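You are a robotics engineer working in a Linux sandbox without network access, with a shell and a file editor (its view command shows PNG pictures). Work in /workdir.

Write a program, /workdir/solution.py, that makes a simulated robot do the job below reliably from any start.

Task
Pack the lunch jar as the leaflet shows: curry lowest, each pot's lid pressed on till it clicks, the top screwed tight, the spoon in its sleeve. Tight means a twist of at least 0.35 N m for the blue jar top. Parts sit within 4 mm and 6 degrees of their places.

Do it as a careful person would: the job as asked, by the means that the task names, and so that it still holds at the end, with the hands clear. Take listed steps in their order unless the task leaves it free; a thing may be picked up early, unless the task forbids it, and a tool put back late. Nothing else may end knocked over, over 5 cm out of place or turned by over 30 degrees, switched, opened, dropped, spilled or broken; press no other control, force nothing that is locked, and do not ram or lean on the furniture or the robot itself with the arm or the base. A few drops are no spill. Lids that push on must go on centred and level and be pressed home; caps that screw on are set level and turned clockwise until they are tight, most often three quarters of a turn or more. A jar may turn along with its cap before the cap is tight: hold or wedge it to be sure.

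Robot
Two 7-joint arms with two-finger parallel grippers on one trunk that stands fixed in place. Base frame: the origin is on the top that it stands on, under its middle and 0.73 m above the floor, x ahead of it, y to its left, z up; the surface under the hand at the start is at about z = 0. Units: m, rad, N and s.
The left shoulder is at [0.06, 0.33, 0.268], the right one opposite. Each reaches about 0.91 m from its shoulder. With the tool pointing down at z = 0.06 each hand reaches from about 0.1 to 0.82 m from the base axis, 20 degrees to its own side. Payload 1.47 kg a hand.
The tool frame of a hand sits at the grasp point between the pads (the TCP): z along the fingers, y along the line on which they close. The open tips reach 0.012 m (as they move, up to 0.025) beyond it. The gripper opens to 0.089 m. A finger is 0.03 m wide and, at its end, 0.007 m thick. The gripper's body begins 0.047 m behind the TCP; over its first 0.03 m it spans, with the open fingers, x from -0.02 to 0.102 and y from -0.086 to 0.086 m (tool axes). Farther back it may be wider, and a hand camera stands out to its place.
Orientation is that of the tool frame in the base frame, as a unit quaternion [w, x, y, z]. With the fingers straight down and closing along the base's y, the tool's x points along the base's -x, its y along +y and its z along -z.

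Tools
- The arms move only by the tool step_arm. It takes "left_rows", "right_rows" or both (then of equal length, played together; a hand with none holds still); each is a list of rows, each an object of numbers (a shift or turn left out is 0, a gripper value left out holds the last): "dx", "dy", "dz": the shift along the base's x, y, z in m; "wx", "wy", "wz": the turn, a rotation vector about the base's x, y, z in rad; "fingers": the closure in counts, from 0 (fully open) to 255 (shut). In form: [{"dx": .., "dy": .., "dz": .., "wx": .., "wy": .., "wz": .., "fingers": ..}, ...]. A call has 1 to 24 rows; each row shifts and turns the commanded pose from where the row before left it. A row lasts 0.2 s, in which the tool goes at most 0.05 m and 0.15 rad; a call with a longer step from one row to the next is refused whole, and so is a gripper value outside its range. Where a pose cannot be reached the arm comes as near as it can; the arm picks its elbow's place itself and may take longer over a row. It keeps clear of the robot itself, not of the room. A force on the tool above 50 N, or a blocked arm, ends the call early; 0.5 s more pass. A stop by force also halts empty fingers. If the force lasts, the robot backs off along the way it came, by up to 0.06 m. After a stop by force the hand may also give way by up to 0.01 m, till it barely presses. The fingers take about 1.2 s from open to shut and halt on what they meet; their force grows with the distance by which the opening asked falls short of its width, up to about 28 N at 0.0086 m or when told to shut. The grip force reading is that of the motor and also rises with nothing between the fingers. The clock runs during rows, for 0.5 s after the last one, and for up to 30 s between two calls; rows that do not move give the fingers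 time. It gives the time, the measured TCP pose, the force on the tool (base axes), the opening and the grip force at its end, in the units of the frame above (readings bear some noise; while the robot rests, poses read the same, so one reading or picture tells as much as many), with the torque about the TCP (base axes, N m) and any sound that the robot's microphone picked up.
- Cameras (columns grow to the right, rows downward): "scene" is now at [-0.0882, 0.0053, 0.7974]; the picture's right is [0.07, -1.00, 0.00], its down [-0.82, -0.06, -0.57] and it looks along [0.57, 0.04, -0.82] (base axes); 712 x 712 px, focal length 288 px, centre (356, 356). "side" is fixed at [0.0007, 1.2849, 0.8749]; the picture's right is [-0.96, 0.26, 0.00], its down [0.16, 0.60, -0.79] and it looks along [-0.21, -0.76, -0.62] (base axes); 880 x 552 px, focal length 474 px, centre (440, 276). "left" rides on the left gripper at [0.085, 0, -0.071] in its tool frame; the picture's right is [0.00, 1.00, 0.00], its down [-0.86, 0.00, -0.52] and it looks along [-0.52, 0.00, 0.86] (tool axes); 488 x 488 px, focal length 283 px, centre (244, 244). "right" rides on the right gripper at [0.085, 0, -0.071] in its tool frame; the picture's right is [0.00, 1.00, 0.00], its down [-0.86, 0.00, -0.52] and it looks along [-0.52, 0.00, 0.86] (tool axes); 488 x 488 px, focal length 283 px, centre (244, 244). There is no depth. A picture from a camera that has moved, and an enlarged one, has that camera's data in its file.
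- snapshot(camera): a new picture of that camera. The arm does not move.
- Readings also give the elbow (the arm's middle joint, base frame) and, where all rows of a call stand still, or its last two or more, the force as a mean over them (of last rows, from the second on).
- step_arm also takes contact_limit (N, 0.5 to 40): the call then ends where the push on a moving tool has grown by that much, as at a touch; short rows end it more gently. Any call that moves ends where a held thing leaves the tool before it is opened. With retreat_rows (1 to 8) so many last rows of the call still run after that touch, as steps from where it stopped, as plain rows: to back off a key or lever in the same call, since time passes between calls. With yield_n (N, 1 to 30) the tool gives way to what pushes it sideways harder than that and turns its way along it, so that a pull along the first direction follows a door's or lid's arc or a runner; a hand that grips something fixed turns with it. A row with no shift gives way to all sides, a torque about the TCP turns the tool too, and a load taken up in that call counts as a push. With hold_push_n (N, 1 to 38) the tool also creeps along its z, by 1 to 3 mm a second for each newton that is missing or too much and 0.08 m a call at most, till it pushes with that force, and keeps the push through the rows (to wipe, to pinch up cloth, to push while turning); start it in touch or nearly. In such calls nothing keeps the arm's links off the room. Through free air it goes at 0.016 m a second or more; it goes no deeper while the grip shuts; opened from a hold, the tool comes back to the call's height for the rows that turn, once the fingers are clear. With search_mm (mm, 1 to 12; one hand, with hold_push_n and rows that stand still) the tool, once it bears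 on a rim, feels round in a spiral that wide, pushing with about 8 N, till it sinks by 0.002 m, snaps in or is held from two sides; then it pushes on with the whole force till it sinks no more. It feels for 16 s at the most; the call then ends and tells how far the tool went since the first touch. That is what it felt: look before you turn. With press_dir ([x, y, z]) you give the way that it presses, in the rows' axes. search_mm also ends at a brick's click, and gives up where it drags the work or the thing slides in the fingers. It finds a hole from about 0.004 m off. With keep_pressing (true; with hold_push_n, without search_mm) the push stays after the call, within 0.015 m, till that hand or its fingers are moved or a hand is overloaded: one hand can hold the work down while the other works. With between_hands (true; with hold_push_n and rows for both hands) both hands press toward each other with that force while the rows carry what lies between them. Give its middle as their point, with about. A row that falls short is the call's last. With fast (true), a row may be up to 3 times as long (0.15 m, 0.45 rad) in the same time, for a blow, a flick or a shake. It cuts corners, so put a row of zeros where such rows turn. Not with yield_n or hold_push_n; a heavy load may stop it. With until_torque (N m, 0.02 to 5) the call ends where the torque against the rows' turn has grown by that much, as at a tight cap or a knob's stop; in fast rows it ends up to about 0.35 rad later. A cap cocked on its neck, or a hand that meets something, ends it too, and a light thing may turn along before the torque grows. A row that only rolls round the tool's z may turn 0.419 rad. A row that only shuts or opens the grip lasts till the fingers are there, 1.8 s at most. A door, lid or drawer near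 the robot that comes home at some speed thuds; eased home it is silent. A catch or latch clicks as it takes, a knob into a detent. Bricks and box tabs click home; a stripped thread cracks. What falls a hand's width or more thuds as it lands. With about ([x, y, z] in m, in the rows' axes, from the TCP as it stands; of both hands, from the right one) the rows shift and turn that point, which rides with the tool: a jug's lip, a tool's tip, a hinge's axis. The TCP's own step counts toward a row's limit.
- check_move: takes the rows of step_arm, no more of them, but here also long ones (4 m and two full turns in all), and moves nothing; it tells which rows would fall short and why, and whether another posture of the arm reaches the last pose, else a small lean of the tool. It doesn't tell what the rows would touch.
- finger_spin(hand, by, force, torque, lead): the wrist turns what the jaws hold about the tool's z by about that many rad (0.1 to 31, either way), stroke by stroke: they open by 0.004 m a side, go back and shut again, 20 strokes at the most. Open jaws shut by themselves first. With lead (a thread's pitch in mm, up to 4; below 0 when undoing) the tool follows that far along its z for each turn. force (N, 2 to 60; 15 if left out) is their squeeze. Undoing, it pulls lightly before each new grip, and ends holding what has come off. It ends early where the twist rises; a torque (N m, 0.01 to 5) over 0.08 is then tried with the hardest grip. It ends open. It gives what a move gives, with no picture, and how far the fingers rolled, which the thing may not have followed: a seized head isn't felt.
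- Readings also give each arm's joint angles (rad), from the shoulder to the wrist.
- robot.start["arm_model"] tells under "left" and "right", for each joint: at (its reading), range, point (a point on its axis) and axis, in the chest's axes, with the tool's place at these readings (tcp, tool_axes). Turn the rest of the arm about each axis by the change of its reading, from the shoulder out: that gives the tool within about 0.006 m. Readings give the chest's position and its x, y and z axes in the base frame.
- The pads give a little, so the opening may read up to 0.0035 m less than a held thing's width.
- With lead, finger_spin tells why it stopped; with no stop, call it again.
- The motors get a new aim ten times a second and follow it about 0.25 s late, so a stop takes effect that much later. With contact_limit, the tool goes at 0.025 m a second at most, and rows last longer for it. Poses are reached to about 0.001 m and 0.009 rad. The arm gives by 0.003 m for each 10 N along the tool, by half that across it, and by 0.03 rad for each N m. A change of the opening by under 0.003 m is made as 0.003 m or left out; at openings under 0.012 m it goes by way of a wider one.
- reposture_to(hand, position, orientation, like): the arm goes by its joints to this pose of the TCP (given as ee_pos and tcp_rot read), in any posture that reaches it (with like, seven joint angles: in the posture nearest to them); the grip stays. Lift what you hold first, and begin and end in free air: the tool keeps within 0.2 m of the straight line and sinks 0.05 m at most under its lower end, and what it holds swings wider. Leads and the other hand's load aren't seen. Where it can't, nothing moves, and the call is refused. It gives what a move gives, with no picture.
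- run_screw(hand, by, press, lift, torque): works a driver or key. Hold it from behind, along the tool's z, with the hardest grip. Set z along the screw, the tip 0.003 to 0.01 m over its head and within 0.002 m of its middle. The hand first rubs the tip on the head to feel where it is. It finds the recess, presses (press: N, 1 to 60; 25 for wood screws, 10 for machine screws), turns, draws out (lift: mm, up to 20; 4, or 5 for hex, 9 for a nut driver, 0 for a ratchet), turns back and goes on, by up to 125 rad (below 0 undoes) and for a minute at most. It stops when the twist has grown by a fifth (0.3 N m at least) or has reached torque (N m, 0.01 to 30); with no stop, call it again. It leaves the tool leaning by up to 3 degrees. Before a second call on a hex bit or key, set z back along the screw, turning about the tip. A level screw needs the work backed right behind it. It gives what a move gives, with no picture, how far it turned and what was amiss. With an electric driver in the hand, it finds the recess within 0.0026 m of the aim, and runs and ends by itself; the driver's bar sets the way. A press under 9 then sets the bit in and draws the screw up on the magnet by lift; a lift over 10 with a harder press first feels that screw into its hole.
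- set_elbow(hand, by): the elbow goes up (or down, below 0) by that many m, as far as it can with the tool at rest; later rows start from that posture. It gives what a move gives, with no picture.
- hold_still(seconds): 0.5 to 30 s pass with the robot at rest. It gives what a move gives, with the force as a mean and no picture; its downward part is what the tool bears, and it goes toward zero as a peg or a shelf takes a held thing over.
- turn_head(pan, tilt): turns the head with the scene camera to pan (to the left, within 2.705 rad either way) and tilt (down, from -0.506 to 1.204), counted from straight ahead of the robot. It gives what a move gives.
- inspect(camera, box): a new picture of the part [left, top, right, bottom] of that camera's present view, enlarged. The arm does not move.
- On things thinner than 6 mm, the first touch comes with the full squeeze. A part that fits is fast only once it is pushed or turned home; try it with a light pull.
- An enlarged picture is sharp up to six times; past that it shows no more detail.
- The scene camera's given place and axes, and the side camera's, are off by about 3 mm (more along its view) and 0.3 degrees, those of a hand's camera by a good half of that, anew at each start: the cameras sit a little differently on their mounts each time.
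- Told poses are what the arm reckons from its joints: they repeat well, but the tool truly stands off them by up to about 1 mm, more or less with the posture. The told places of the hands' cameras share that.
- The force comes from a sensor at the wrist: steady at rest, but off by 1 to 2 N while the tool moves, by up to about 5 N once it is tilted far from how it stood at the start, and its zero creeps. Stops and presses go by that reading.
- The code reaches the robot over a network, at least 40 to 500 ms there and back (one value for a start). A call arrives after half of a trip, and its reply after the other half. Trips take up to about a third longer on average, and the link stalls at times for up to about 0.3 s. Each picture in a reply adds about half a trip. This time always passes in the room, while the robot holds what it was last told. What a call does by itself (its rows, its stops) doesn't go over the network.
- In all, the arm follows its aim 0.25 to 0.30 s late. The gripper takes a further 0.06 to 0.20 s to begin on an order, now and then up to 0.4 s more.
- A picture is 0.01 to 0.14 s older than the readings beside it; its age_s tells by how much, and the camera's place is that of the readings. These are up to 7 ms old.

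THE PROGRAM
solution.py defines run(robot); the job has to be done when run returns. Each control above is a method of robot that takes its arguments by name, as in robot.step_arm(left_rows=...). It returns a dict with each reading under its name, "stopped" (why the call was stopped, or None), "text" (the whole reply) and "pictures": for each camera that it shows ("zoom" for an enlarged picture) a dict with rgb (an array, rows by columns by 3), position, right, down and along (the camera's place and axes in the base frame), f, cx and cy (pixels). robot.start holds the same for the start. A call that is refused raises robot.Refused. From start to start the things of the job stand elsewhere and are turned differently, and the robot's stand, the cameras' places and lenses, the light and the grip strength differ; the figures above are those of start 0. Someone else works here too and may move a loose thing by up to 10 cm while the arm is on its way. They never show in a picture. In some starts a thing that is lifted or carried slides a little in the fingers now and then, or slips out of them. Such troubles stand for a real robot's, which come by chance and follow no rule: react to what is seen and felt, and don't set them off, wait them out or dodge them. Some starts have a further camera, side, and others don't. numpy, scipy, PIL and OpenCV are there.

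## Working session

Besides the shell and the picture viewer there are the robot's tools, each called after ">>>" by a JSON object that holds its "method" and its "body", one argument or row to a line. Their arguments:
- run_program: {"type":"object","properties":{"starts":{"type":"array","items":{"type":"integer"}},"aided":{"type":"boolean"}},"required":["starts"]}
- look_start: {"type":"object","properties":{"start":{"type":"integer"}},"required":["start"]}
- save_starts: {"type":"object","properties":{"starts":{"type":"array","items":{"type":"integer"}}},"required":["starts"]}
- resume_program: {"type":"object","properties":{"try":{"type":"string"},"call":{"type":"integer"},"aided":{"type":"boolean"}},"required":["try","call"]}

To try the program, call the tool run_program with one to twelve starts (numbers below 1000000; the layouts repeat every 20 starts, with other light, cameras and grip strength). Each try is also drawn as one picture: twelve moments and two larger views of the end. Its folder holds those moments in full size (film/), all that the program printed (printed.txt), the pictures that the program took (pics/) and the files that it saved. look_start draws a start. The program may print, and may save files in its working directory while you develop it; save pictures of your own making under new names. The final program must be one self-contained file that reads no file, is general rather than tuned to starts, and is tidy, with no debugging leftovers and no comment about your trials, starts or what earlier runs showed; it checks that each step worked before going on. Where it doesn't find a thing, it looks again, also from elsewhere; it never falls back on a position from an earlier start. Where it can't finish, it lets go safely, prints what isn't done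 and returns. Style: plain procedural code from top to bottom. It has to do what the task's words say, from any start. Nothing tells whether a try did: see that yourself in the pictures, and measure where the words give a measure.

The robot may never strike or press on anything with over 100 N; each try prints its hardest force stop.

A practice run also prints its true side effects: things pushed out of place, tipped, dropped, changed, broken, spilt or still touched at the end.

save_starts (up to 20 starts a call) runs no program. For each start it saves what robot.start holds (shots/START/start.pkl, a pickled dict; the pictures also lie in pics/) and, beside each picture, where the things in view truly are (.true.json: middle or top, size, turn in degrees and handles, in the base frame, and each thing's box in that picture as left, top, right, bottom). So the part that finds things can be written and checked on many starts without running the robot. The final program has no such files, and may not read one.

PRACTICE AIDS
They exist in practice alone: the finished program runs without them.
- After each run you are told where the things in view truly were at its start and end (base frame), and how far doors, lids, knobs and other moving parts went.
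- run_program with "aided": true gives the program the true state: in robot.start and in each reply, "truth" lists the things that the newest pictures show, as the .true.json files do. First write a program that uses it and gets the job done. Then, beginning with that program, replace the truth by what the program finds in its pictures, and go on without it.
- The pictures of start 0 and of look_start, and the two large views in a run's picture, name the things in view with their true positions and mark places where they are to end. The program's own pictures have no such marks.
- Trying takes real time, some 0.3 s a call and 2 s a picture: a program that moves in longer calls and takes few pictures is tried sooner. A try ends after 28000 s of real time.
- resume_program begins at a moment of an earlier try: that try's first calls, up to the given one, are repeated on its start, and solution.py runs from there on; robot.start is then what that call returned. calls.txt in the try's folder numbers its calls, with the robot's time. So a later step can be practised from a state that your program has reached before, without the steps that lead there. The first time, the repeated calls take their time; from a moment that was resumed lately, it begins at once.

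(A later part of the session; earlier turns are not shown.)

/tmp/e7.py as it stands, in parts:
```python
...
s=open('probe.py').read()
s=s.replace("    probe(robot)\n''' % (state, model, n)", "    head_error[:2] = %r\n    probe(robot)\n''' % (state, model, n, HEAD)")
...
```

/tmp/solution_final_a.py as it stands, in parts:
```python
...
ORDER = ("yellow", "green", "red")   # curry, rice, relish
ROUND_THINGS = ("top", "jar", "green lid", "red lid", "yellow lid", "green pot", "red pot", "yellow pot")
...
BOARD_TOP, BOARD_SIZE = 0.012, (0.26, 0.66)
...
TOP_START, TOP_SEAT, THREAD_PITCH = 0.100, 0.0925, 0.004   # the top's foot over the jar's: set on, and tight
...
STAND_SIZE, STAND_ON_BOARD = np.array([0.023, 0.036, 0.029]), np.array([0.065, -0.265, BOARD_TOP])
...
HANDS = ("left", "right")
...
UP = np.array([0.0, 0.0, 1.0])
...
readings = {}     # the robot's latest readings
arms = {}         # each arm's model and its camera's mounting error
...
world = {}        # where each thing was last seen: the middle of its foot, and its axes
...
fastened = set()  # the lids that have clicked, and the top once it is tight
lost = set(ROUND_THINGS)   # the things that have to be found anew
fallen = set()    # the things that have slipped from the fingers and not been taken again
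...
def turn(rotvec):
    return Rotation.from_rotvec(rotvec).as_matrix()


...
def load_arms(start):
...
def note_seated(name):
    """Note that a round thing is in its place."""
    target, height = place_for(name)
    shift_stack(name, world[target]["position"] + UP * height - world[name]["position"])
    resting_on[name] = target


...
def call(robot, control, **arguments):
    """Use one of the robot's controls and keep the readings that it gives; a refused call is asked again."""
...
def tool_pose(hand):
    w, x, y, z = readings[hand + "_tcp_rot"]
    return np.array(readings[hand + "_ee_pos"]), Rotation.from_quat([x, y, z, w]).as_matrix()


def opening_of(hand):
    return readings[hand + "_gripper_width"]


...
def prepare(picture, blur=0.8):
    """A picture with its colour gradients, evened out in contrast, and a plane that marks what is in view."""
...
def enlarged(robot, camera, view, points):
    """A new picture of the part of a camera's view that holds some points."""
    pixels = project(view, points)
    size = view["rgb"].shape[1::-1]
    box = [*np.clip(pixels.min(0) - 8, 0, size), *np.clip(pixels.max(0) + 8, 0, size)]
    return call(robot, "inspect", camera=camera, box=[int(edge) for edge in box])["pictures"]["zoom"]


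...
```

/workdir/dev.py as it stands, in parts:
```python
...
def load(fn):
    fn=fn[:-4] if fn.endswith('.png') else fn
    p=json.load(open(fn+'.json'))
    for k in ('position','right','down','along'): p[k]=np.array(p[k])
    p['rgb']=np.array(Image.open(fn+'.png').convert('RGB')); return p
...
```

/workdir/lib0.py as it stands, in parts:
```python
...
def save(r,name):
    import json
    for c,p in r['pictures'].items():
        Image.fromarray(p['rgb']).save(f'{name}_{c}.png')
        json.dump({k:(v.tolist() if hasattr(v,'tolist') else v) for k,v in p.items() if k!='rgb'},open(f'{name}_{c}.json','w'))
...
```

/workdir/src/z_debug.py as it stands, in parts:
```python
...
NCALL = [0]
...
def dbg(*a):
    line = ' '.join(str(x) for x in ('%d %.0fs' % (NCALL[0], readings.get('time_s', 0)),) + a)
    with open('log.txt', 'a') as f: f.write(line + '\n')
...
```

View /workdir/runs/053_start273/film.png

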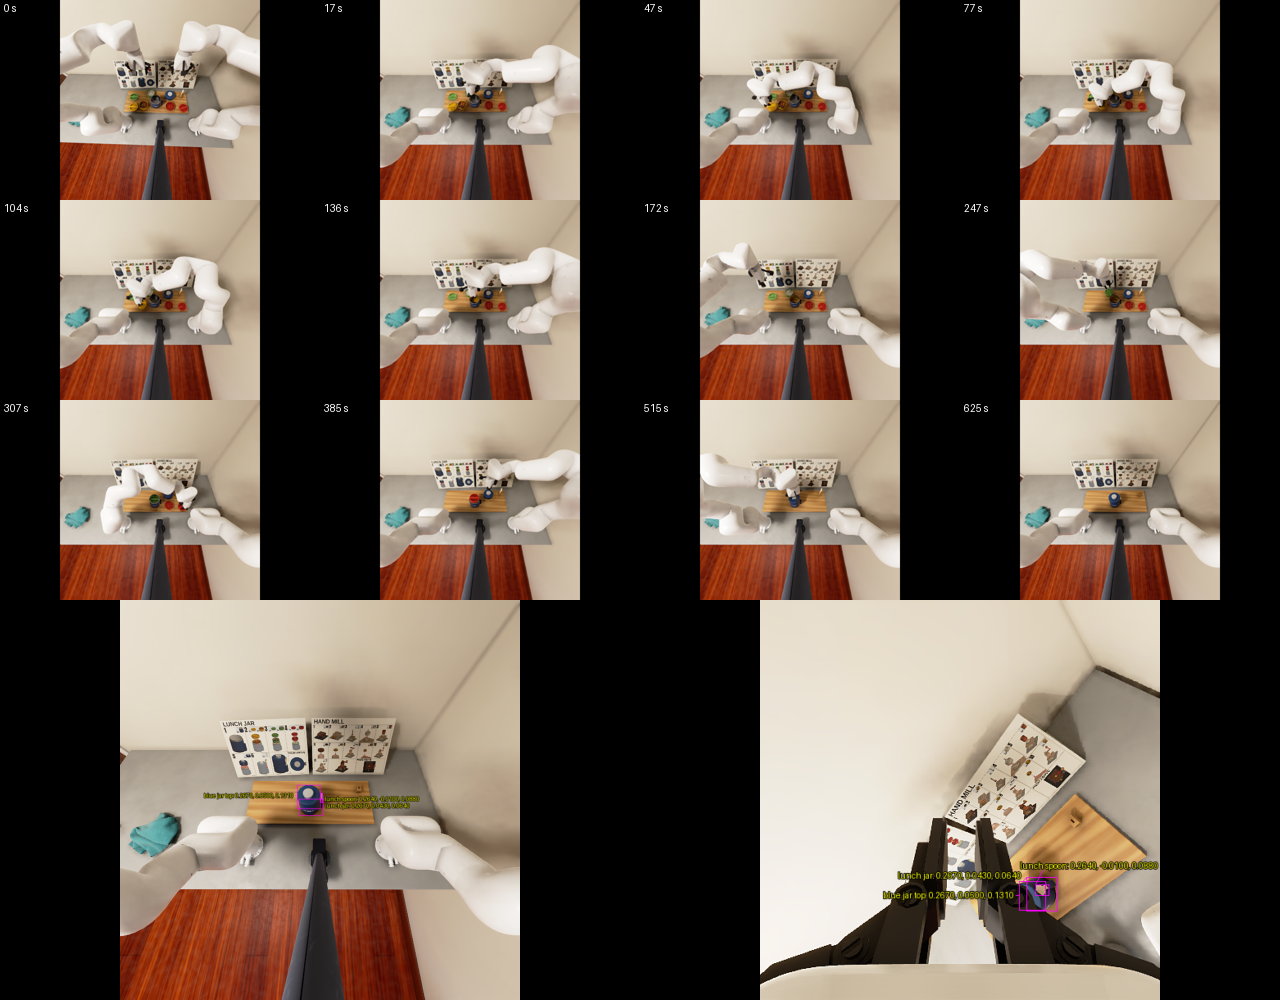

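>>> {"method": "run_program", "body": {
  "starts": [284,285,286,287,288,289,290,291,293,297,298,294]
}}

```text
start 284: the program ran to its end; ended at 654 s after 301 calls; force stops 0; side effects: none; picture: runs/054_start284/film.png
truly, at the start (base frame, m): lunch jar middle [0.265, 0.043, 0.064], turned -90.0 degrees; yellow curry pot middle [0.235, 0.175, 0.032], turned -90.0 degrees; green rice pot middle [0.398, 0.194, 0.03], turned -52.0 degrees; red relish pot middle [0.235, -0.095, 0.025], turned -90.0 degrees; lunch spoon middle [0.365, -0.214, 0.076], turned -90.0 degrees; yellow pot lid middle [0.228, 0.311, 0.019], turned 86.0 degrees; green pot lid middle [0.345, 0.334, 0.019], turned 12.0 degrees; red pot lid middle [0.24, -0.253, 0.019], turned -141.0 degrees; blue jar top middle [0.365, -0.095, 0.039], turned -90.0 degrees; hand mill leaflet middle [0.577, -0.17, 0.133], turned -90.0 degrees; lunch jar leaflet middle [0.577, 0.27, 0.133], turned -90.0 degrees; beech board middle [0.3, 0.05, 0.021], turned -90.0 degrees
truly, at the end (base frame, m): lunch jar middle [0.266, 0.047, 0.064], turned -89.0 degrees; yellow curry pot middle [0.265, 0.054, 0.04], turned -89.0 degrees; green rice pot middle [0.265, 0.055, 0.082], turned -80.0 degrees; red relish pot middle [0.266, 0.052, 0.117], turned -88.0 degrees; lunch spoon middle [0.267, -0.004, 0.088], turned -88.0 degrees; yellow pot lid middle [0.265, 0.054, 0.057], turned 91.0 degrees; green pot lid middle [0.265, 0.055, 0.097], turned -88.0 degrees; red pot lid middle [0.266, 0.052, 0.127], turned 92.0 degrees; blue jar top middle [0.265, 0.054, 0.131], turned -51.0 degrees
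Trouble: the top slipped from the fingers

start 285: the program ran to its end; ended at 495 s after 275 calls; force stops 0; side effects: none; picture: runs/054_start285/film.png
truly, at the start (base frame, m): lunch jar middle [0.315, -0.057, 0.064], turned -90.0 degrees; yellow curry pot middle [0.285, 0.075, 0.032], turned -90.0 degrees; green rice pot middle [0.448, -0.055, 0.03], turned -158.0 degrees; red relish pot middle [0.285, -0.195, 0.025], turned -90.0 degrees; lunch spoon middle [0.415, -0.314, 0.076], turned -90.0 degrees; yellow pot lid middle [0.319, 0.247, 0.019], turned -19.0 degrees; green pot lid middle [0.444, 0.274, 0.019], turned 91.0 degrees; red pot lid middle [0.306, -0.352, 0.019], turned -147.0 degrees; blue jar top middle [0.415, -0.195, 0.039], turned -90.0 degrees; lunch jar leaflet middle [0.627, 0.214, 0.133], turned -92.0 degrees; beech board middle [0.35, -0.05, 0.021], turned -90.0 degrees; hand mill leaflet middle [0.627, -0.27, 0.133], turned -90.0 degrees
truly, at the end (base frame, m): lunch jar middle [0.315, -0.056, 0.064], turned -92.0 degrees; yellow curry pot middle [0.315, -0.049, 0.04], turned -92.0 degrees; green rice pot middle [0.315, -0.048, 0.082], turned 140.0 degrees; red relish pot middle [0.315, -0.049, 0.117], turned -95.0 degrees; lunch spoon middle [0.314, -0.107, 0.088], turned -92.0 degrees; yellow pot lid middle [0.315, -0.049, 0.057], turned 88.0 degrees; green pot lid middle [0.315, -0.048, 0.097], turned -92.0 degrees; red pot lid middle [0.315, -0.049, 0.127], turned -92.0 degrees; blue jar top middle [0.315, -0.049, 0.131], turned -59.0 degrees

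start 286: the program ran to its end; ended at 513 s after 270 calls; force stops 0; side effects: none; picture: runs/054_start286/film.png
truly, at the start (base frame, m): lunch jar middle [0.312, -0.067, 0.064], turned -91.0 degrees; yellow curry pot middle [0.283, 0.065, 0.032], turned -91.0 degrees; green rice pot middle [0.445, 0.105, 0.03], turned -15.0 degrees; red relish pot middle [0.28, -0.205, 0.025], turned -91.0 degrees; lunch spoon middle [0.409, -0.325, 0.076], turned -91.0 degrees; yellow pot lid middle [0.247, 0.183, 0.019], turned -158.0 degrees; green pot lid middle [0.413, 0.23, 0.019], turned 87.0 degrees; red pot lid middle [0.326, -0.369, 0.019], turned -173.0 degrees; blue jar top middle [0.453, -0.122, 0.039], turned -87.0 degrees; beech board middle [0.347, -0.06, 0.021], turned -91.0 degrees; hand mill leaflet middle [0.627, -0.27, 0.133], turned -90.0 degrees; lunch jar leaflet middle [0.627, 0.215, 0.133], turned -90.0 degrees
truly, at the end (base frame, m): lunch jar middle [0.312, -0.066, 0.064], turned -92.0 degrees; yellow curry pot middle [0.313, -0.058, 0.04], turned -93.0 degrees; green rice pot middle [0.311, -0.059, 0.082], turned -168.0 degrees; red relish pot middle [0.312, -0.058, 0.117], turned -63.0 degrees; lunch spoon middle [0.31, -0.117, 0.088], turned -92.0 degrees; yellow pot lid middle [0.313, -0.058, 0.057], turned -92.0 degrees; green pot lid middle [0.311, -0.059, 0.097], turned -92.0 degrees; red pot lid middle [0.312, -0.058, 0.127], turned -92.0 degrees; blue jar top middle [0.312, -0.059, 0.131], turned -51.0 degrees

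start 287: the program ran to its end; ended at 619 s after 295 calls; force stops 0; side effects: none; picture: runs/054_start287/film.png
truly, at the start (base frame, m): lunch jar middle [0.315, -0.057, 0.064], turned -90.0 degrees; yellow curry pot middle [0.285, 0.075, 0.032], turned -90.0 degrees; green rice pot middle [0.441, 0.071, 0.03], turned -90.0 degrees; red relish pot middle [0.285, -0.195, 0.025], turned -90.0 degrees; lunch spoon middle [0.415, -0.314, 0.076], turned -90.0 degrees; yellow pot lid middle [0.278, 0.263, 0.019], turned -35.0 degrees; green pot lid middle [0.436, 0.261, 0.019], turned -164.0 degrees; red pot lid middle [0.294, -0.365, 0.019], turned 39.0 degrees; blue jar top middle [0.439, -0.216, 0.039], turned 70.0 degrees; lunch jar leaflet middle [0.606, 0.204, 0.133], turned -89.0 degrees; beech board middle [0.35, -0.05, 0.021], turned -90.0 degrees; hand mill leaflet middle [0.627, -0.27, 0.133], turned -90.0 degrees
truly, at the end (base frame, m): lunch jar middle [0.315, -0.055, 0.064], turned -91.0 degrees; yellow curry pot middle [0.316, -0.048, 0.04], turned -125.0 degrees; green rice pot middle [0.316, -0.048, 0.082], turned -2.0 degrees; red relish pot middle [0.315, -0.048, 0.117], turned -93.0 degrees; lunch spoon middle [0.314, -0.106, 0.088], turned -91.0 degrees; yellow pot lid middle [0.316, -0.048, 0.057], turned 88.0 degrees; green pot lid middle [0.316, -0.048, 0.097], turned -91.0 degrees; red pot lid middle [0.315, -0.048, 0.127], turned 88.0 degrees; blue jar top middle [0.315, -0.048, 0.131], turned 105.0 degrees
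Trouble: the yellow lid slipped from the fingers

start 288: the program ran to its end; ended at 532 s after 270 calls; force stops 0; side effects: none; picture: runs/054_start288/film.png
truly, at the start (base frame, m): lunch jar middle [0.315, -0.007, 0.064], turned -90.0 degrees; yellow curry pot middle [0.285, 0.125, 0.032], turned -90.0 degrees; green rice pot middle [0.451, 0.082, 0.03], turned -156.0 degrees; red relish pot middle [0.289, -0.168, 0.025], turned 164.0 degrees; lunch spoon middle [0.415, -0.264, 0.076], turned -90.0 degrees; yellow pot lid middle [0.278, 0.265, 0.019], turned -100.0 degrees; green pot lid middle [0.457, 0.286, 0.019], turned 162.0 degrees; red pot lid middle [0.26, -0.293, 0.019], turned -81.0 degrees; blue jar top middle [0.45, -0.064, 0.039], turned 93.0 degrees; lunch jar leaflet middle [0.627, 0.22, 0.133], turned -90.0 degrees; hand mill leaflet middle [0.627, -0.22, 0.133], turned -90.0 degrees; beech board middle [0.35, 0.0, 0.021], turned -90.0 degrees
truly, at the end (base frame, m): lunch jar middle [0.316, -0.006, 0.064], turned -91.0 degrees; yellow curry pot middle [0.316, 0.001, 0.04], turned -91.0 degrees; green rice pot middle [0.316, 0.0, 0.082], turned 173.0 degrees; red relish pot middle [0.316, 0.0, 0.117], turned 133.0 degrees; lunch spoon middle [0.315, -0.06, 0.088], turned -90.0 degrees; yellow pot lid middle [0.315, 0.001, 0.057], turned -91.0 degrees; green pot lid middle [0.316, 0.0, 0.097], turned 89.0 degrees; red pot lid middle [0.316, 0.0, 0.127], turned -91.0 degrees; blue jar top middle [0.316, 0.001, 0.131], turned 125.0 degrees

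start 289: the program ran to its end; ended at 1110 s after 498 calls; force stops 0; side effects: none; picture: runs/054_start289/film.png
truly, at the start (base frame, m): lunch jar middle [0.265, 0.093, 0.064], turned -90.0 degrees; yellow curry pot middle [0.235, 0.225, 0.032], turned -90.0 degrees; green rice pot middle [0.4, 0.202, 0.03], turned -145.0 degrees; red relish pot middle [0.235, -0.045, 0.025], turned -90.0 degrees; lunch spoon middle [0.365, -0.164, 0.076], turned -90.0 degrees; yellow pot lid middle [0.201, 0.408, 0.019], turned -54.0 degrees; green pot lid middle [0.341, 0.417, 0.019], turned -61.0 degrees; red pot lid middle [0.272, -0.182, 0.019], turned -69.0 degrees; blue jar top middle [0.365, -0.045, 0.039], turned -90.0 degrees; hand mill leaflet middle [0.577, -0.12, 0.133], turned -90.0 degrees; lunch jar leaflet middle [0.577, 0.32, 0.133], turned -90.0 degrees; beech board middle [0.3, 0.1, 0.021], turned -90.0 degrees
truly, at the end (base frame, m): lunch jar middle [0.265, 0.092, 0.064], turned -91.0 degrees; yellow curry pot middle [0.266, 0.098, 0.04], turned -62.0 degrees; red relish pot middle [0.266, 0.099, 0.117], turned -92.0 degrees; lunch spoon middle [0.363, 0.051, 0.015], turned 44.0 degrees; yellow pot lid middle [0.266, 0.098, 0.057], turned 89.0 degrees; green pot lid middle [0.266, 0.098, 0.097], turned -91.0 degrees; red pot lid middle [0.266, 0.099, 0.127], turned 88.0 degrees; blue jar top middle [0.265, 0.099, 0.131], turned -55.0 degrees
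Trouble: the fingers did not close on the yellow lid
Trouble: the spoon slipped from the fingers
Trouble: the left hand was stopped: stopped in row 4 (left hand): the force on the tool changed by as much as was asked;
Trouble: the right hand was stopped: stopped in row 8 (right hand): the force on the tool changed by as much as was aske
Trouble: the left hand was stopped: stopped in row 4 (left hand): the force on the tool changed by as much as was asked;
Trouble: the right hand was stopped: stopped in row 8 (right hand): the force on the tool changed by as much as was aske
Trouble: the left hand was stopped: stopped in row 4 (left hand): the force on the tool changed by as much as was asked;
Trouble: the right hand was stopped: stopped in row 8 (right hand): the force on the tool changed by as much as was aske
Trouble: the left hand was stopped: stopped in row 4 (left hand): the force on the tool changed by as much as was asked;
Trouble: the right hand was stopped: stopped in row 8 (right hand): the force on the tool changed by as much as was aske
Not done: put the spoon in its sleeve

start 290: the program ran to its end; ended at 496 s after 282 calls; force stops 0; side effects: none; picture: runs/054_start290/film.png
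truly, at the start (base frame, m): lunch jar middle [0.342, -0.048, 0.064], turned -87.0 degrees; yellow curry pot middle [0.283, 0.092, 0.032], turned -89.0 degrees; green rice pot middle [0.413, 0.094, 0.03], turned -89.0 degrees; red relish pot middle [0.287, -0.178, 0.025], turned -89.0 degrees; lunch spoon middle [0.418, -0.296, 0.076], turned -89.0 degrees; yellow pot lid middle [0.282, 0.217, 0.019], turned -89.0 degrees; green pot lid middle [0.432, 0.249, 0.019], turned 108.0 degrees; red pot lid middle [0.216, -0.301, 0.017], turned -121.0 degrees; blue jar top middle [0.417, -0.176, 0.039], turned -89.0 degrees; lunch jar leaflet middle [0.611, 0.186, 0.133], turned -92.0 degrees; beech board middle [0.35, -0.032, 0.021], turned -89.0 degrees; hand mill leaflet middle [0.627, -0.27, 0.133], turned -90.0 degrees
truly, at the end (base frame, m): lunch jar middle [0.342, -0.043, 0.064], turned -92.0 degrees; yellow curry pot middle [0.343, -0.037, 0.04], turned 148.0 degrees; green rice pot middle [0.343, -0.036, 0.082], turned -152.0 degrees; red relish pot middle [0.343, -0.037, 0.117], turned 29.0 degrees; lunch spoon middle [0.34, -0.094, 0.088], turned -92.0 degrees; yellow pot lid middle [0.343, -0.037, 0.057], turned 88.0 degrees; green pot lid middle [0.343, -0.036, 0.097], turned 87.0 degrees; red pot lid middle [0.343, -0.037, 0.127], turned 87.0 degrees; blue jar top middle [0.342, -0.036, 0.131], turned -64.0 degrees

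start 291: the program ran to its end; ended at 537 s after 278 calls; force stops 0; side effects: none; picture: runs/054_start291/film.png
truly, at the start (base frame, m): lunch jar middle [0.338, 0.064, 0.064], turned 8.0 degrees; yellow curry pot middle [0.289, 0.185, 0.032], turned -90.0 degrees; green rice pot middle [0.419, 0.184, 0.03], turned -90.0 degrees; red relish pot middle [0.287, -0.085, 0.025], turned -90.0 degrees; lunch spoon middle [0.416, -0.206, 0.076], turned -90.0 degrees; yellow pot lid middle [0.266, 0.341, 0.019], turned 140.0 degrees; green pot lid middle [0.404, 0.305, 0.019], turned 166.0 degrees; red pot lid middle [0.212, -0.213, 0.017], turned 23.0 degrees; blue jar top middle [0.417, -0.086, 0.039], turned -90.0 degrees; lunch jar leaflet middle [0.625, 0.299, 0.133], turned -88.0 degrees; hand mill leaflet middle [0.627, -0.17, 0.133], turned -90.0 degrees; beech board middle [0.353, 0.059, 0.021], turned -90.0 degrees
truly, at the end (base frame, m): lunch jar middle [0.338, 0.065, 0.064], turned 7.0 degrees; yellow curry pot middle [0.332, 0.064, 0.04], turned -173.0 degrees; green rice pot middle [0.33, 0.064, 0.082], turned -54.0 degrees; red relish pot middle [0.332, 0.063, 0.117], turned -84.0 degrees; lunch spoon middle [0.389, 0.07, 0.088], turned 7.0 degrees; yellow pot lid middle [0.332, 0.064, 0.057], turned -173.0 degrees; green pot lid middle [0.33, 0.064, 0.097], turned -173.0 degrees; red pot lid middle [0.332, 0.063, 0.127], turned 7.0 degrees; blue jar top middle [0.331, 0.064, 0.131], turned -56.0 degrees

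start 293: the program ran to its end; ended at 559 s after 276 calls; force stops 0; side effects: none; picture: runs/054_start293/film.png
truly, at the start (base frame, m): lunch jar middle [0.265, 0.043, 0.064], turned -90.0 degrees; yellow curry pot middle [0.235, 0.175, 0.032], turned -90.0 degrees; green rice pot middle [0.381, 0.116, 0.03], turned 86.0 degrees; red relish pot middle [0.235, -0.095, 0.025], turned -90.0 degrees; lunch spoon middle [0.365, -0.214, 0.076], turned -90.0 degrees; yellow pot lid middle [0.22, 0.279, 0.019], turned 87.0 degrees; green pot lid middle [0.338, 0.297, 0.019], turned 93.0 degrees; red pot lid middle [0.223, -0.231, 0.019], turned -68.0 degrees; blue jar top middle [0.365, -0.095, 0.039], turned -90.0 degrees; lunch jar leaflet middle [0.566, 0.277, 0.133], turned -87.0 degrees; hand mill leaflet middle [0.577, -0.17, 0.133], turned -90.0 degrees; beech board middle [0.3, 0.05, 0.021], turned -90.0 degrees
truly, at the end (base frame, m): lunch jar middle [0.264, 0.045, 0.064], turned -93.0 degrees; yellow curry pot middle [0.265, 0.053, 0.04], turned -93.0 degrees; green rice pot middle [0.265, 0.052, 0.082], turned -37.0 degrees; red relish pot middle [0.265, 0.052, 0.117], turned -94.0 degrees; lunch spoon middle [0.261, -0.006, 0.088], turned -93.0 degrees; yellow pot lid middle [0.265, 0.053, 0.057], turned 87.0 degrees; green pot lid middle [0.265, 0.052, 0.097], turned -93.0 degrees; red pot lid middle [0.265, 0.052, 0.127], turned -93.0 degrees; blue jar top middle [0.265, 0.052, 0.131], turned -59.0 degrees

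start 297: the program ran to its end; ended at 625 s after 290 calls; force stops 0; side effects: none; picture: runs/054_start297/film.png
truly, at the start (base frame, m): lunch jar middle [0.264, 0.035, 0.064], turned -90.0 degrees; yellow curry pot middle [0.233, 0.167, 0.032], turned -90.0 degrees; green rice pot middle [0.409, 0.135, 0.03], turned -104.0 degrees; red relish pot middle [0.234, -0.103, 0.025], turned -90.0 degrees; lunch spoon middle [0.365, -0.221, 0.076], turned -90.0 degrees; yellow pot lid middle [0.234, 0.311, 0.019], turned -93.0 degrees; green pot lid middle [0.397, 0.314, 0.019], turned 5.0 degrees; red pot lid middle [0.187, -0.245, 0.019], turned 132.0 degrees; blue jar top middle [0.364, -0.102, 0.039], turned -90.0 degrees; hand mill leaflet middle [0.577, -0.17, 0.133], turned -90.0 degrees; lunch jar leaflet middle [0.577, 0.27, 0.133], turned -90.0 degrees; beech board middle [0.298, 0.043, 0.021], turned -90.0 degrees
truly, at the end (base frame, m): lunch jar middle [0.264, 0.036, 0.064], turned -91.0 degrees; yellow curry pot middle [0.264, 0.045, 0.04], turned -92.0 degrees; green rice pot middle [0.264, 0.043, 0.082], turned 103.0 degrees; red relish pot middle [0.264, 0.044, 0.117], turned -92.0 degrees; lunch spoon middle [0.263, -0.015, 0.088], turned -91.0 degrees; yellow pot lid middle [0.264, 0.045, 0.057], turned -92.0 degrees; green pot lid middle [0.264, 0.043, 0.097], turned -92.0 degrees; red pot lid middle [0.264, 0.044, 0.127], turned 88.0 degrees; blue jar top middle [0.264, 0.043, 0.131], turned -57.0 degrees
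Trouble: the red lid slipped from the fingers

start 298: the program ran to its end; ended at 491 s after 288 calls; force stops 0; side effects: none; picture: runs/054_start298/film.png
truly, at the start (base frame, m): lunch jar middle [0.265, -0.057, 0.064], turned -90.0 degrees; yellow curry pot middle [0.235, 0.075, 0.032], turned -90.0 degrees; green rice pot middle [0.365, 0.075, 0.03], turned -90.0 degrees; red relish pot middle [0.235, -0.195, 0.025], turned -90.0 degrees; lunch spoon middle [0.365, -0.314, 0.076], turned -90.0 degrees; yellow pot lid middle [0.261, 0.262, 0.019], turned 172.0 degrees; green pot lid middle [0.41, 0.266, 0.019], turned -12.0 degrees; red pot lid middle [0.235, -0.318, 0.019], turned -90.0 degrees; blue jar top middle [0.366, -0.223, 0.039], turned 21.0 degrees; lunch jar leaflet middle [0.577, 0.17, 0.133], turned -90.0 degrees; beech board middle [0.3, -0.05, 0.021], turned -90.0 degrees; hand mill leaflet middle [0.577, -0.27, 0.133], turned -90.0 degrees
truly, at the end (base frame, m): lunch jar middle [0.265, -0.056, 0.064], turned -92.0 degrees; yellow curry pot middle [0.265, -0.048, 0.04], turned -93.0 degrees; green rice pot middle [0.265, -0.048, 0.082], turned -152.0 degrees; red relish pot middle [0.265, -0.049, 0.117], turned -93.0 degrees; lunch spoon middle [0.263, -0.107, 0.088], turned -92.0 degrees; yellow pot lid middle [0.265, -0.048, 0.057], turned -92.0 degrees; green pot lid middle [0.265, -0.048, 0.097], turned -92.0 degrees; red pot lid middle [0.265, -0.049, 0.127], turned -92.0 degrees; blue jar top middle [0.265, -0.049, 0.131], turned 51.0 degrees
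Trouble: the red lid is not where it was

start 294: the program ran to its end; ended at 523 s after 273 calls; force stops 0; side effects: none; picture: runs/054_start294/film.png
truly, at the start (base frame, m): lunch jar middle [0.265, -0.007, 0.064], turned -90.0 degrees; yellow curry pot middle [0.235, 0.125, 0.032], turned -90.0 degrees; green rice pot middle [0.416, 0.123, 0.03], turned -5.0 degrees; red relish pot middle [0.235, -0.145, 0.025], turned -90.0 degrees; lunch spoon middle [0.365, -0.264, 0.076], turned -90.0 degrees; yellow pot lid middle [0.221, 0.307, 0.019], turned 115.0 degrees; green pot lid middle [0.365, 0.25, 0.019], turned -90.0 degrees; red pot lid middle [0.195, -0.276, 0.019], turned -146.0 degrees; blue jar top middle [0.395, -0.178, 0.039], turned 115.0 degrees; lunch jar leaflet middle [0.577, 0.22, 0.133], turned -90.0 degrees; hand mill leaflet middle [0.577, -0.22, 0.133], turned -90.0 degrees; beech board middle [0.3, 0.0, 0.021], turned -90.0 degrees
truly, at the end (base frame, m): lunch jar middle [0.266, -0.006, 0.064], turned -85.0 degrees; yellow curry pot middle [0.265, 0.002, 0.04], turned -85.0 degrees; green rice pot middle [0.266, 0.001, 0.082], turned -151.0 degrees; red relish pot middle [0.265, 0.002, 0.117], turned 35.0 degrees; lunch spoon middle [0.271, -0.059, 0.088], turned -85.0 degrees; yellow pot lid middle [0.265, 0.002, 0.057], turned -85.0 degrees; green pot lid middle [0.266, 0.001, 0.097], turned 95.0 degrees; red pot lid middle [0.265, 0.002, 0.127], turned -85.0 degrees; blue jar top middle [0.265, 0.001, 0.131], turned 157.0 degrees
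```

```bash
cd /workdir; sed -n '255,345p' runs/054_start289/calls.txt | awk '{printf "%s %s %s; ", $1,$2,$4}'; echo; ls runs/054_start289/pics | grep png | tail -60 | tr '\n' ' '; cat rp.py | head -60
```

```text
255 569.3 reposture_to; 256 570.9 step_arm; 257 571.4 snapshot; 258 573.4 step_arm; 259 576.6 reposture_to; 260 579.2 reposture_to; 261 580.8 step_arm; 262 581.3 snapshot; 263 583.4 step_arm; 264 584.6 step_arm; 265 587.2 reposture_to; 266 590.8 step_arm; 267 593.0 step_arm; 268 595.5 step_arm; 269 598.1 step_arm; 270 600.0 reposture_to; 271 603.2 reposture_to; 272 604.6 turn_head; 273 605.1 snapshot; 274 605.9 inspect; 275 610.0 reposture_to; 276 611.1 step_arm; 277 611.6 snapshot; 278 613.1 reposture_to; 279 614.3 step_arm; 280 614.8 snapshot; 281 617.5 reposture_to; 282 618.8 step_arm; 283 619.4 snapshot; 284 621.1 turn_head; 285 621.6 snapshot; 286 622.2 inspect; 287 628.3 step_arm; 288 629.8 step_arm; 289 631.9 reposture_to; 290 632.4 snapshot; 291 636.7 reposture_to; 292 637.1 snapshot; 293 642.0 step_arm; 294 647.4 reposture_to; 295 651.1 step_arm; 296 653.8 step_arm; 297 655.5 step_arm; 298 658.3 reposture_to; 299 659.8 turn_head; 300 660.3 snapshot; 301 661.1 inspect; 302 665.0 reposture_to; 303 666.8 step_arm; 304 667.4 snapshot; 305 669.0 reposture_to; 306 670.1 step_arm; 307 670.6 snapshot; 308 672.6 step_arm; 309 676.0 reposture_to; 310 679.3 reposture_to; 311 681.4 step_arm; 312 681.9 snapshot; 313 683.7 turn_head; 314 684.1 snapshot; 315 684.9 inspect; 316 690.5 step_arm; 317 692.4 step_arm; 318 697.3 reposture_to; 319 697.8 snapshot; 320 702.2 reposture_to; 321 702.8 snapshot; 322 707.3 step_arm; 323 713.3 reposture_to; 324 720.8 step_arm; 325 723.5 step_arm; 326 725.1 step_arm; 327 728.2 reposture_to; 328 729.7 turn_head; 329 730.1 snapshot;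 330 730.8 inspect; 331 734.7 reposture_to; 332 735.8 step_arm; 333 736.3 snapshot; 334 737.8 reposture_to; 335 739.0 step_arm; 336 739.4 snapshot; 337 742.1 reposture_to; 338 743.3 step_arm; 339 743.7 snapshot; 340 745.4 turn_head; 341 745.9 snapshot; 342 746.7 inspect; 343 752.3 step_arm; 344 753.8 step_arm; 345 755.9 reposture_to; 
356_right.png 358_scene.png 359_zoom.png 363_right.png 365_right.png 374_scene.png 375_zoom.png 378_left.png 381_left.png 384_left.png 386_scene.png 387_zoom.png 391_left.png 393_left.png 401_scene.png 402_zoom.png 405_left.png 408_left.png 413_right.png 415_scene.png 416_zoom.png 420_right.png 422_right.png 431_scene.png 432_zoom.png 435_left.png 438_left.png 441_left.png 443_scene.png 444_zoom.png 448_left.png 450_left.png 458_scene.png 459_zoom.png 462_left.png 465_left.png 470_right.png 472_scene.png 473_zoom.png 477_right.png 479_right.png 487_scene.png 488_zoom.png 491_left.png 494_left.png 497_left.png 499_scene.png 500_zoom.png 504_left.png 506_left.png 514_scene.png 515_zoom.png 518_left.png 521_left.png 524_left.png 529_right.png 531_scene.png 532_zoom.png 536_right.png 538_right.png """replay helpers"""
import pickle, numpy as np, time, sys, cv2, glob, json
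from PIL import Image
src=''.join(open('/workdir/src/'+f).read() for f in ('a_head.py','b_arm.py','c_move.py','d_see.py','e_look.py','f_act.py','g_run.py','z_debug.py'))
exec(src)
np.set_printoptions(precision=4,suppress=True,linewidth=170)
def dbg(*a): print(*a)
def recs(run):
    out=[]
    with open('/workdir/runs/%s/pics.pkl'%run,'rb') as f:
        while True:
            try: out.append(pickle.load(f))
            except EOFError: return out
def restore(r):
    readings.clear(); readings.update(r['readings']); world.clear(); world.update({k:dict(v) for k,v in r['world'].items()})
    if not arms: load_arms(pickle.load(open('/workdir/shots/0/start.pkl','rb')))
    for h in HANDS:
        arms[h]['lens error']=r['arms'][h]['lens']
    held.clear(); held.update(r.get('held',{})); resting_on.clear(); resting_on.update(r.get('resting_on',{})); fastened.clear(); fastened.update(r.get('fastened',()))
    TRUTH.clear()
    for t in r['readings'].get('truth') or []:
        if 'size' in t: TRUTH[t['name']]=t
    return hand_view(r['camera'],r['pic'],0.8 if r['pic']['f']<330 else 1.0) if r['camera']!='scene' else prepare(r['pic'],1.0)
def draw(view,items,zoom=3,pad=25,size=None,shade=True):
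    P=[]
    for edges,pose in items:
        pts=edges[:,0]@pose['axes'].T+pose['position']; sh=((view['position']-pts)*(edges[:,2]@pose['axes'].T)).sum(-1)>=0
        P.append(project(view,pts[sh]))
    P=np.concatenate(P); c=(P.min(0)+P.max(0))/2; h=(P.max(0)-P.min(0)).max()/2+pad
    size=size or int(2*h*zoom); z=size/(2*h)
    M=np.array([[z,0,-(c[0]-h)*z+0.5*z-0.5],[0,z,-(c[1]-h)*z+0.5*z-0.5]])
    rgb=view['rgb'].copy()
    if shade: rgb[view['seen']<0.5]=rgb[view['seen']<0.5]*0.75+[0,40,40]
    im=cv2.warpAffine(rgb.clip(0,255).astype('u1'),M,(size,size),flags=cv2.INTER_CUBIC)
    for p in P:
        q=((p-c+h)*z-0.5)*16; cv2.circle(im,(int(q[0]),int(q[1])),22,(255,0,255),-1,cv2.LINE_AA,4)
    return im
def sheet(fn,ims,cols=4):
    sz=ims[0].shape[0]; sw=ims[0].shape[1]; rows=(len(ims)+cols-1)//cols; W=Image.new('RGB',(cols*sw,rows*sz))
    for k,i in enumerate(ims): W.paste(Image.fromarray(i),((k%cols)*sw,(k//cols)*sz))
    W.save(fn)
```

View /workdir/runs/054_start289/film.png

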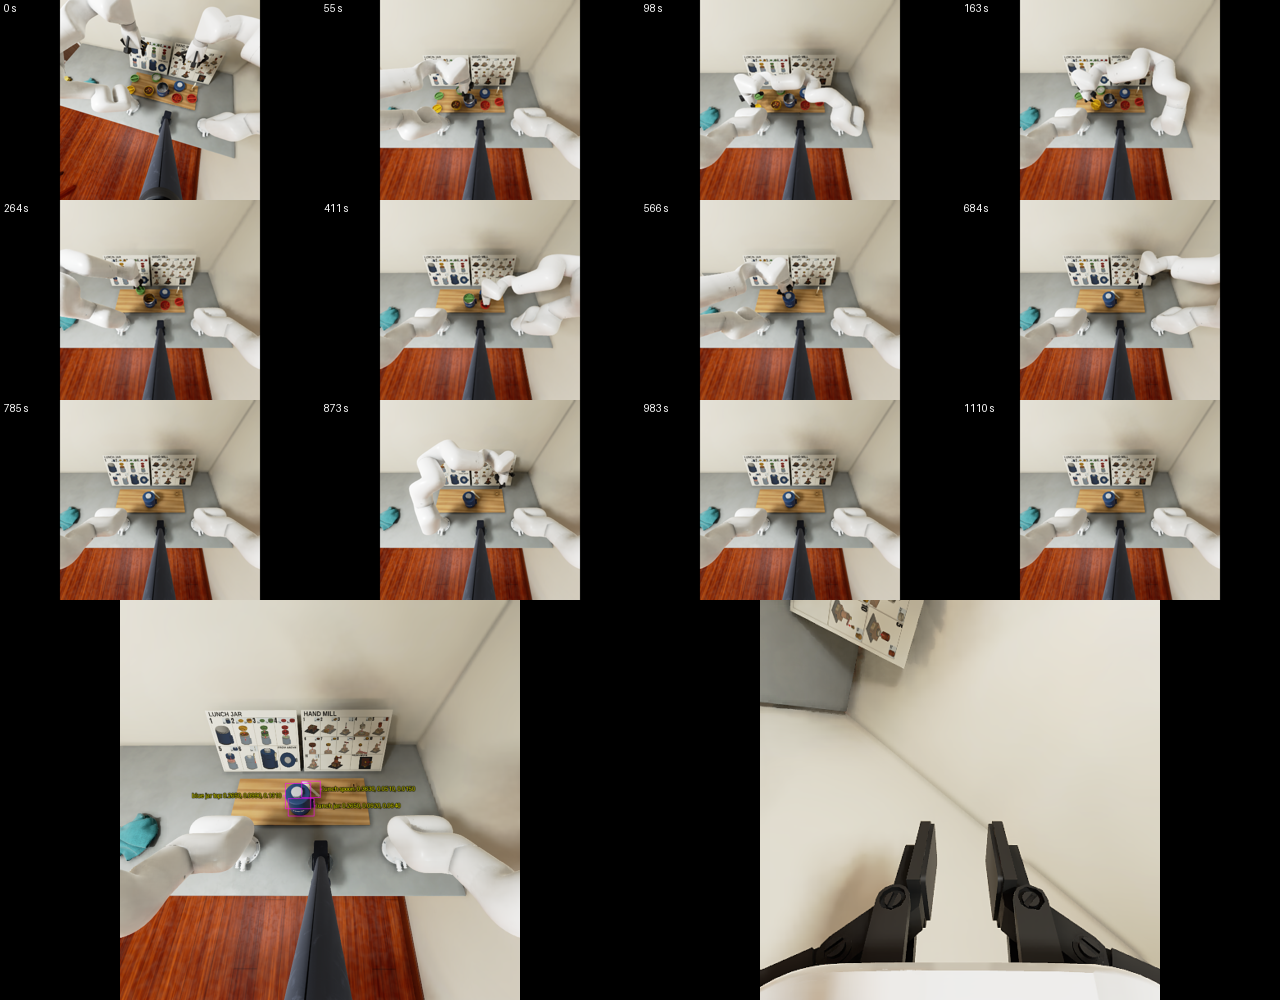

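```bash
cd /workdir && cat probe.py | head -40; cat tail_slip.py; cat lg.sh; python - <<'E'
from PIL import Image
import glob
fs=sorted(glob.glob('runs/054_start289/pics/*.png'))
print([f.split('/')[-1] for f in fs if 290<int(f.split('/')[-1].split('_')[0])<370])
E
```

```text
"""probe.py RUN N body.py : solution.py = all parts + program state as of the last picture up to call N + body (defines probe(robot))"""
import sys, pickle, base64, glob, numpy as np
run, n, body = sys.argv[1], int(sys.argv[2]), sys.argv[3]
last = None
with open('/workdir/runs/%s/pics.pkl' % run, 'rb') as f:
    while True:
        try: r = pickle.load(f)
        except EOFError: break
        if r['n'] <= n: last = r
start = pickle.load(open('/workdir/shots/0/start.pkl', 'rb'))
def plain(x):
    if isinstance(x, np.ndarray): return {'__a': x.tolist()}
    if isinstance(x, dict): return {k: plain(v) for k, v in x.items()}
    if isinstance(x, (set, list, tuple)): return [plain(v) for v in x]
    if isinstance(x, np.generic): return x.item()
    return x
state = plain({k: last[k] for k in ('world', 'arms', 'held', 'resting_on', 'fastened')})
import re
HEAD = [0.0, 0.0]
log = open('/workdir/runs/%s/log.txt' % run).read()
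m1, m2 = re.search(r'found jar \[(.*?)\]', log), re.search(r'calibrate \w+ \[(.*?)\]', log)
if m1 and m2: HEAD = (np.array(m1[1].split(), float)[:2] - np.array(m2[1].split(), float)[:2] / 1000).tolist()
model = plain({k: start[k] for k in ('arm_model', 'chest position')})
src = ''.join(open(f).read() for f in sorted(glob.glob('/workdir/src/[a-g]_*.py')) + ['/workdir/src/z_debug.py'])
g = open('/workdir/src/g_run.py').read(); g = g[g.index('def run(robot):'):].split('\n')
src += '\n\ndef main_loop(robot):\n' + '\n'.join(l for l in g[1:] if 'robot.start' not in l and 'begin(' not in l)
src += '''

STATE = %r
MODEL = %r
def unplain(x):
    if isinstance(x, dict): return np.array(x['__a']) if '__a' in x else {k: unplain(v) for k, v in x.items()}
    return x
def run(robot):
    begin(robot); s = unplain(STATE); NCALL[0] = %d
    readings.update(robot.start); load_arms(MODEL)
    world.update(s['world']); held.update(s['held']); resting_on.update(s['resting_on']); fastened.update(s['fastened']); lost.clear()
    for h in HANDS: arms[h].update({'lens error': s['arms'][h]['lens'], 'calibrated': True})
    head_error[:2] = %r
    probe(robot)


import random
_call = call
SLIP = {}
def call(robot, control, **arguments):
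    """test only: open the fingers on a carried thing at a chosen moment"""
    reply = _call(robot, control, **arguments)
    if not SLIP:
        random.seed(int(1e4 * sum(robot.start["left_joint angles"]) + 1e7 * robot.start["pictures"]["scene"]["rgb"].mean()))
        SLIP.update(round=ROUND_DROPS, spoon=1)
    if held:
        kind = "spoon" if held["name"] == "spoon" else "round"
        if "due" not in held:
            held["due"] = random.choice([2, 3, 3, 3, 4, 5]) if kind == "spoon" else random.randint(4, 9) if random.random() < 0.3 else 999
        held["due"] -= 1
        if held["due"] <= 0 and SLIP[kind]:
            SLIP[kind] -= 1
            hand = held["hand"]
            dbg("LET FALL", held["name"], base_of(held["name"]), tool_pose(hand)[0])
            side = {"dx": random.uniform(-.002, .002), "dy": random.uniform(-.002, .002)} if kind == "spoon" else {}
            robot.step_arm(**{hand + "_rows": [{"fingers": round(255 * (1 - (held["width"] + 0.006) / FULL_OPENING)), **side}, side, side, {"dz": 0.02}, {"dz": 0.01}]})
            _call(robot, "step_arm", **{hand + "_rows": [{"fingers": 255}]})
            held["due"] = 999
    return reply
ROUND_DROPS = 2
#!/bin/bash
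# lg.sh RUN FROM TO : log lines of calls FROM..TO
awk -v a=${2:-0} -v b=${3:-9999} '$1>=a && $1<=b' /workdir/runs/$1/log.txt | sed 's/the force on the tool changed by as much as was[a-z ]*/touch/; s/ (left hand)//; s/ (right hand)//; s/  */ /g' | cut -c1-${W:-170}
['294_left.png', '299_left.png', '304_right.png', '316_scene.png', '317_zoom.png', '320_left.png', '323_left.png', '326_left.png', '328_scene.png', '329_zoom.png', '333_left.png', '335_left.png', '344_scene.png', '345_zoom.png', '348_left.png', '351_left.png', '356_right.png', '358_scene.png', '359_zoom.png', '363_right.png', '365_right.png']
```

```bash
cd /workdir && sed -n '40,80p' probe.py; cat runs/054_start289/pics/333_left.json; python - <<'E'
from PIL import Image
fs=['329_zoom','333_left','335_left','363_right']
ims=[Image.open('runs/054_start289/pics/%s.png'%f).convert('RGB') for f in fs]
W=Image.new('RGB',(976,976))
for k,i in enumerate(ims):
    i.thumbnail((488,488)); W.paste(i,((k%2)*488,(k//2)*488))
W.save('o.png')
E
```

```text
    probe(robot)
''' % (state, model, n, HEAD) + open(body).read()
open('/workdir/solution.py', 'w').write(src)
print('state from picture', last['n'])
{"position": [0.3246, -0.0255, 0.2914], "right": [-0.8899, 0.4561, -0.003], "down": [0.3898, 0.764, 0.5142], "along": [0.2367, 0.4564, -0.8577], "f": 283.3, "cx": 244.0, "cy": 244.0, "age_s": 0.034}
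```

View /workdir/o.png

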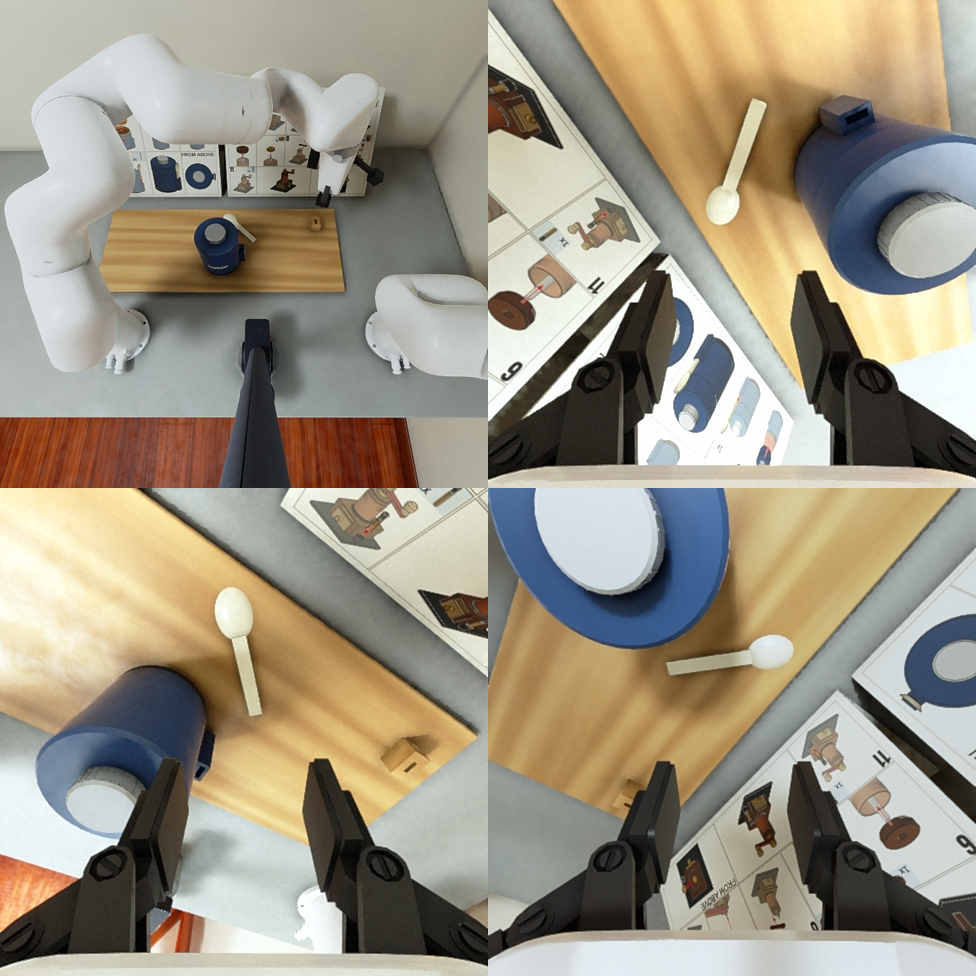

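```bash
cd /workdir && cp solution.py /tmp/solution_final_a.py && cat > probe289.py <<'E'
"""state as after a spoon slip in 289, handmade from the truth"""
import sys, pickle, glob, numpy as np
start = pickle.load(open('/workdir/shots/0/start.pkl', 'rb'))
def plain(x):
    if isinstance(x, np.ndarray): return x.tolist()
    if isinstance(x, dict): return {k: plain(v) for k, v in x.items()}
    if isinstance(x, (list, tuple)): return [plain(v) for v in x]
    return x
model = plain({k: start[k] for k in ('arm_model', 'chest position')})
src = ''.join(open(f).read() for f in sorted(glob.glob('/workdir/src/[a-g]_*.py')) + ['/workdir/src/z_debug.py'])
src += '''
MODEL = %r
def start_afresh(robot):
    readings.update(robot.start); load_arms(MODEL); NCALL[0] = 271
    for h in HANDS: arms[h]['calibrated'] = True
    for name in ROUND_THINGS:
        world[name] = {'position': np.array([0.2655, 0.099, BOARD_TOP]), 'axes': np.eye(3)}
    world['jar']['axes'] = turn(UP * np.radians(-91))
    for c in ORDER:
        note_seated(c + ' lid'); note_seated(c + ' pot'); fastened.add(c + ' lid')
    note_seated('top'); fastened.add('top'); world['top']['position'][2] = BOARD_TOP + TOP_SEAT
    b = {'position': np.array([0.3, 0.1, 0.0]), 'axes': np.eye(3)}
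    world['board'] = {**b, 'back': 0.3 + BOARD_SIZE[0] / 2 + 0.03}
    world['stand'] = {'position': b['position'] + STAND_ON_BOARD, 'axes': turn(-UP * np.pi / 2)}
    world['spoon'] = {'position': np.array([0.28, 0.03, BOARD_TOP]), 'axes': np.eye(3)}
    lost.clear(); lost.add('spoon'); fallen.add('spoon')
TROUBLES = %d
_go_to = go_to
def go_to(robot, hand, position, axes=None, touch=None):
    try: _go_to(robot, hand, position, axes, touch)
    except RuntimeError:
        p, a = tool_pose(hand)
        dbg('STOP', hand, 'at', p, 'goal', position, 'axes', a.T.round(3).tolist(), 'F', readings[hand + '_wrist_force'], 'T', readings[hand + '_torque'], 'w', opening_of(hand), 'top', world['top']['position'])
        call(robot, 'turn_head', pan=0.1, tilt=1.1)
        whole = prepare(call(robot, "snapshot", camera="scene")["pictures"]["scene"])
        enlarged(robot, 'scene', whole, p + np.array([[.15, .15, 0.2], [-.15, -.15, 0]]))
        call(robot, 'snapshot', camera=hand)
        raise
''' % (model, int(sys.argv[1]))
open('/workdir/solution.py', 'w').write(src)
E
python probe289.py 2
```

```text
(no output)
```

>>> {"method": "resume_program", "body": {
  "try": "054_start289",
  "call": 271
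}}

```text
start 289: the program ran to its end; ended at 792 s after 84 calls; force stops 0; side effects: none; picture: runs/055_start289/film.png
truly, at the start (base frame, m): lunch jar middle [0.265, 0.093, 0.064], turned -90.0 degrees; yellow curry pot middle [0.235, 0.225, 0.032], turned -90.0 degrees; green rice pot middle [0.4, 0.202, 0.03], turned -145.0 degrees; red relish pot middle [0.235, -0.045, 0.025], turned -90.0 degrees; lunch spoon middle [0.365, -0.164, 0.076], turned -90.0 degrees; yellow pot lid middle [0.201, 0.408, 0.019], turned -54.0 degrees; green pot lid middle [0.341, 0.417, 0.019], turned -61.0 degrees; red pot lid middle [0.272, -0.182, 0.019], turned -69.0 degrees; blue jar top middle [0.365, -0.045, 0.039], turned -90.0 degrees; hand mill leaflet middle [0.577, -0.12, 0.133], turned -90.0 degrees; lunch jar leaflet middle [0.577, 0.32, 0.133], turned -90.0 degrees; beech board middle [0.3, 0.1, 0.021], turned -90.0 degrees
truly, at the end (base frame, m): lunch jar middle [0.265, 0.091, 0.064], turned -90.0 degrees; yellow curry pot middle [0.266, 0.098, 0.04], turned -61.0 degrees; red relish pot middle [0.238, -0.043, 0.025], turned -90.0 degrees; lunch spoon middle [0.322, -0.235, 0.013], turned 90.0 degrees; yellow pot lid middle [0.266, 0.098, 0.057], turned 89.0 degrees; green pot lid middle [0.265, 0.099, 0.097], turned -91.0 degrees; red pot lid middle [0.239, -0.145, 0.019], turned -69.0 degrees; blue jar top middle [0.265, 0.098, 0.131], turned -55.0 degrees
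Trouble: the fingers did not close on the spoon
Trouble: the left hand was stopped: stopped in row 4 (left hand): the force on the tool changed by as much as was asked;
Not done: put the spoon in its sleeve
```

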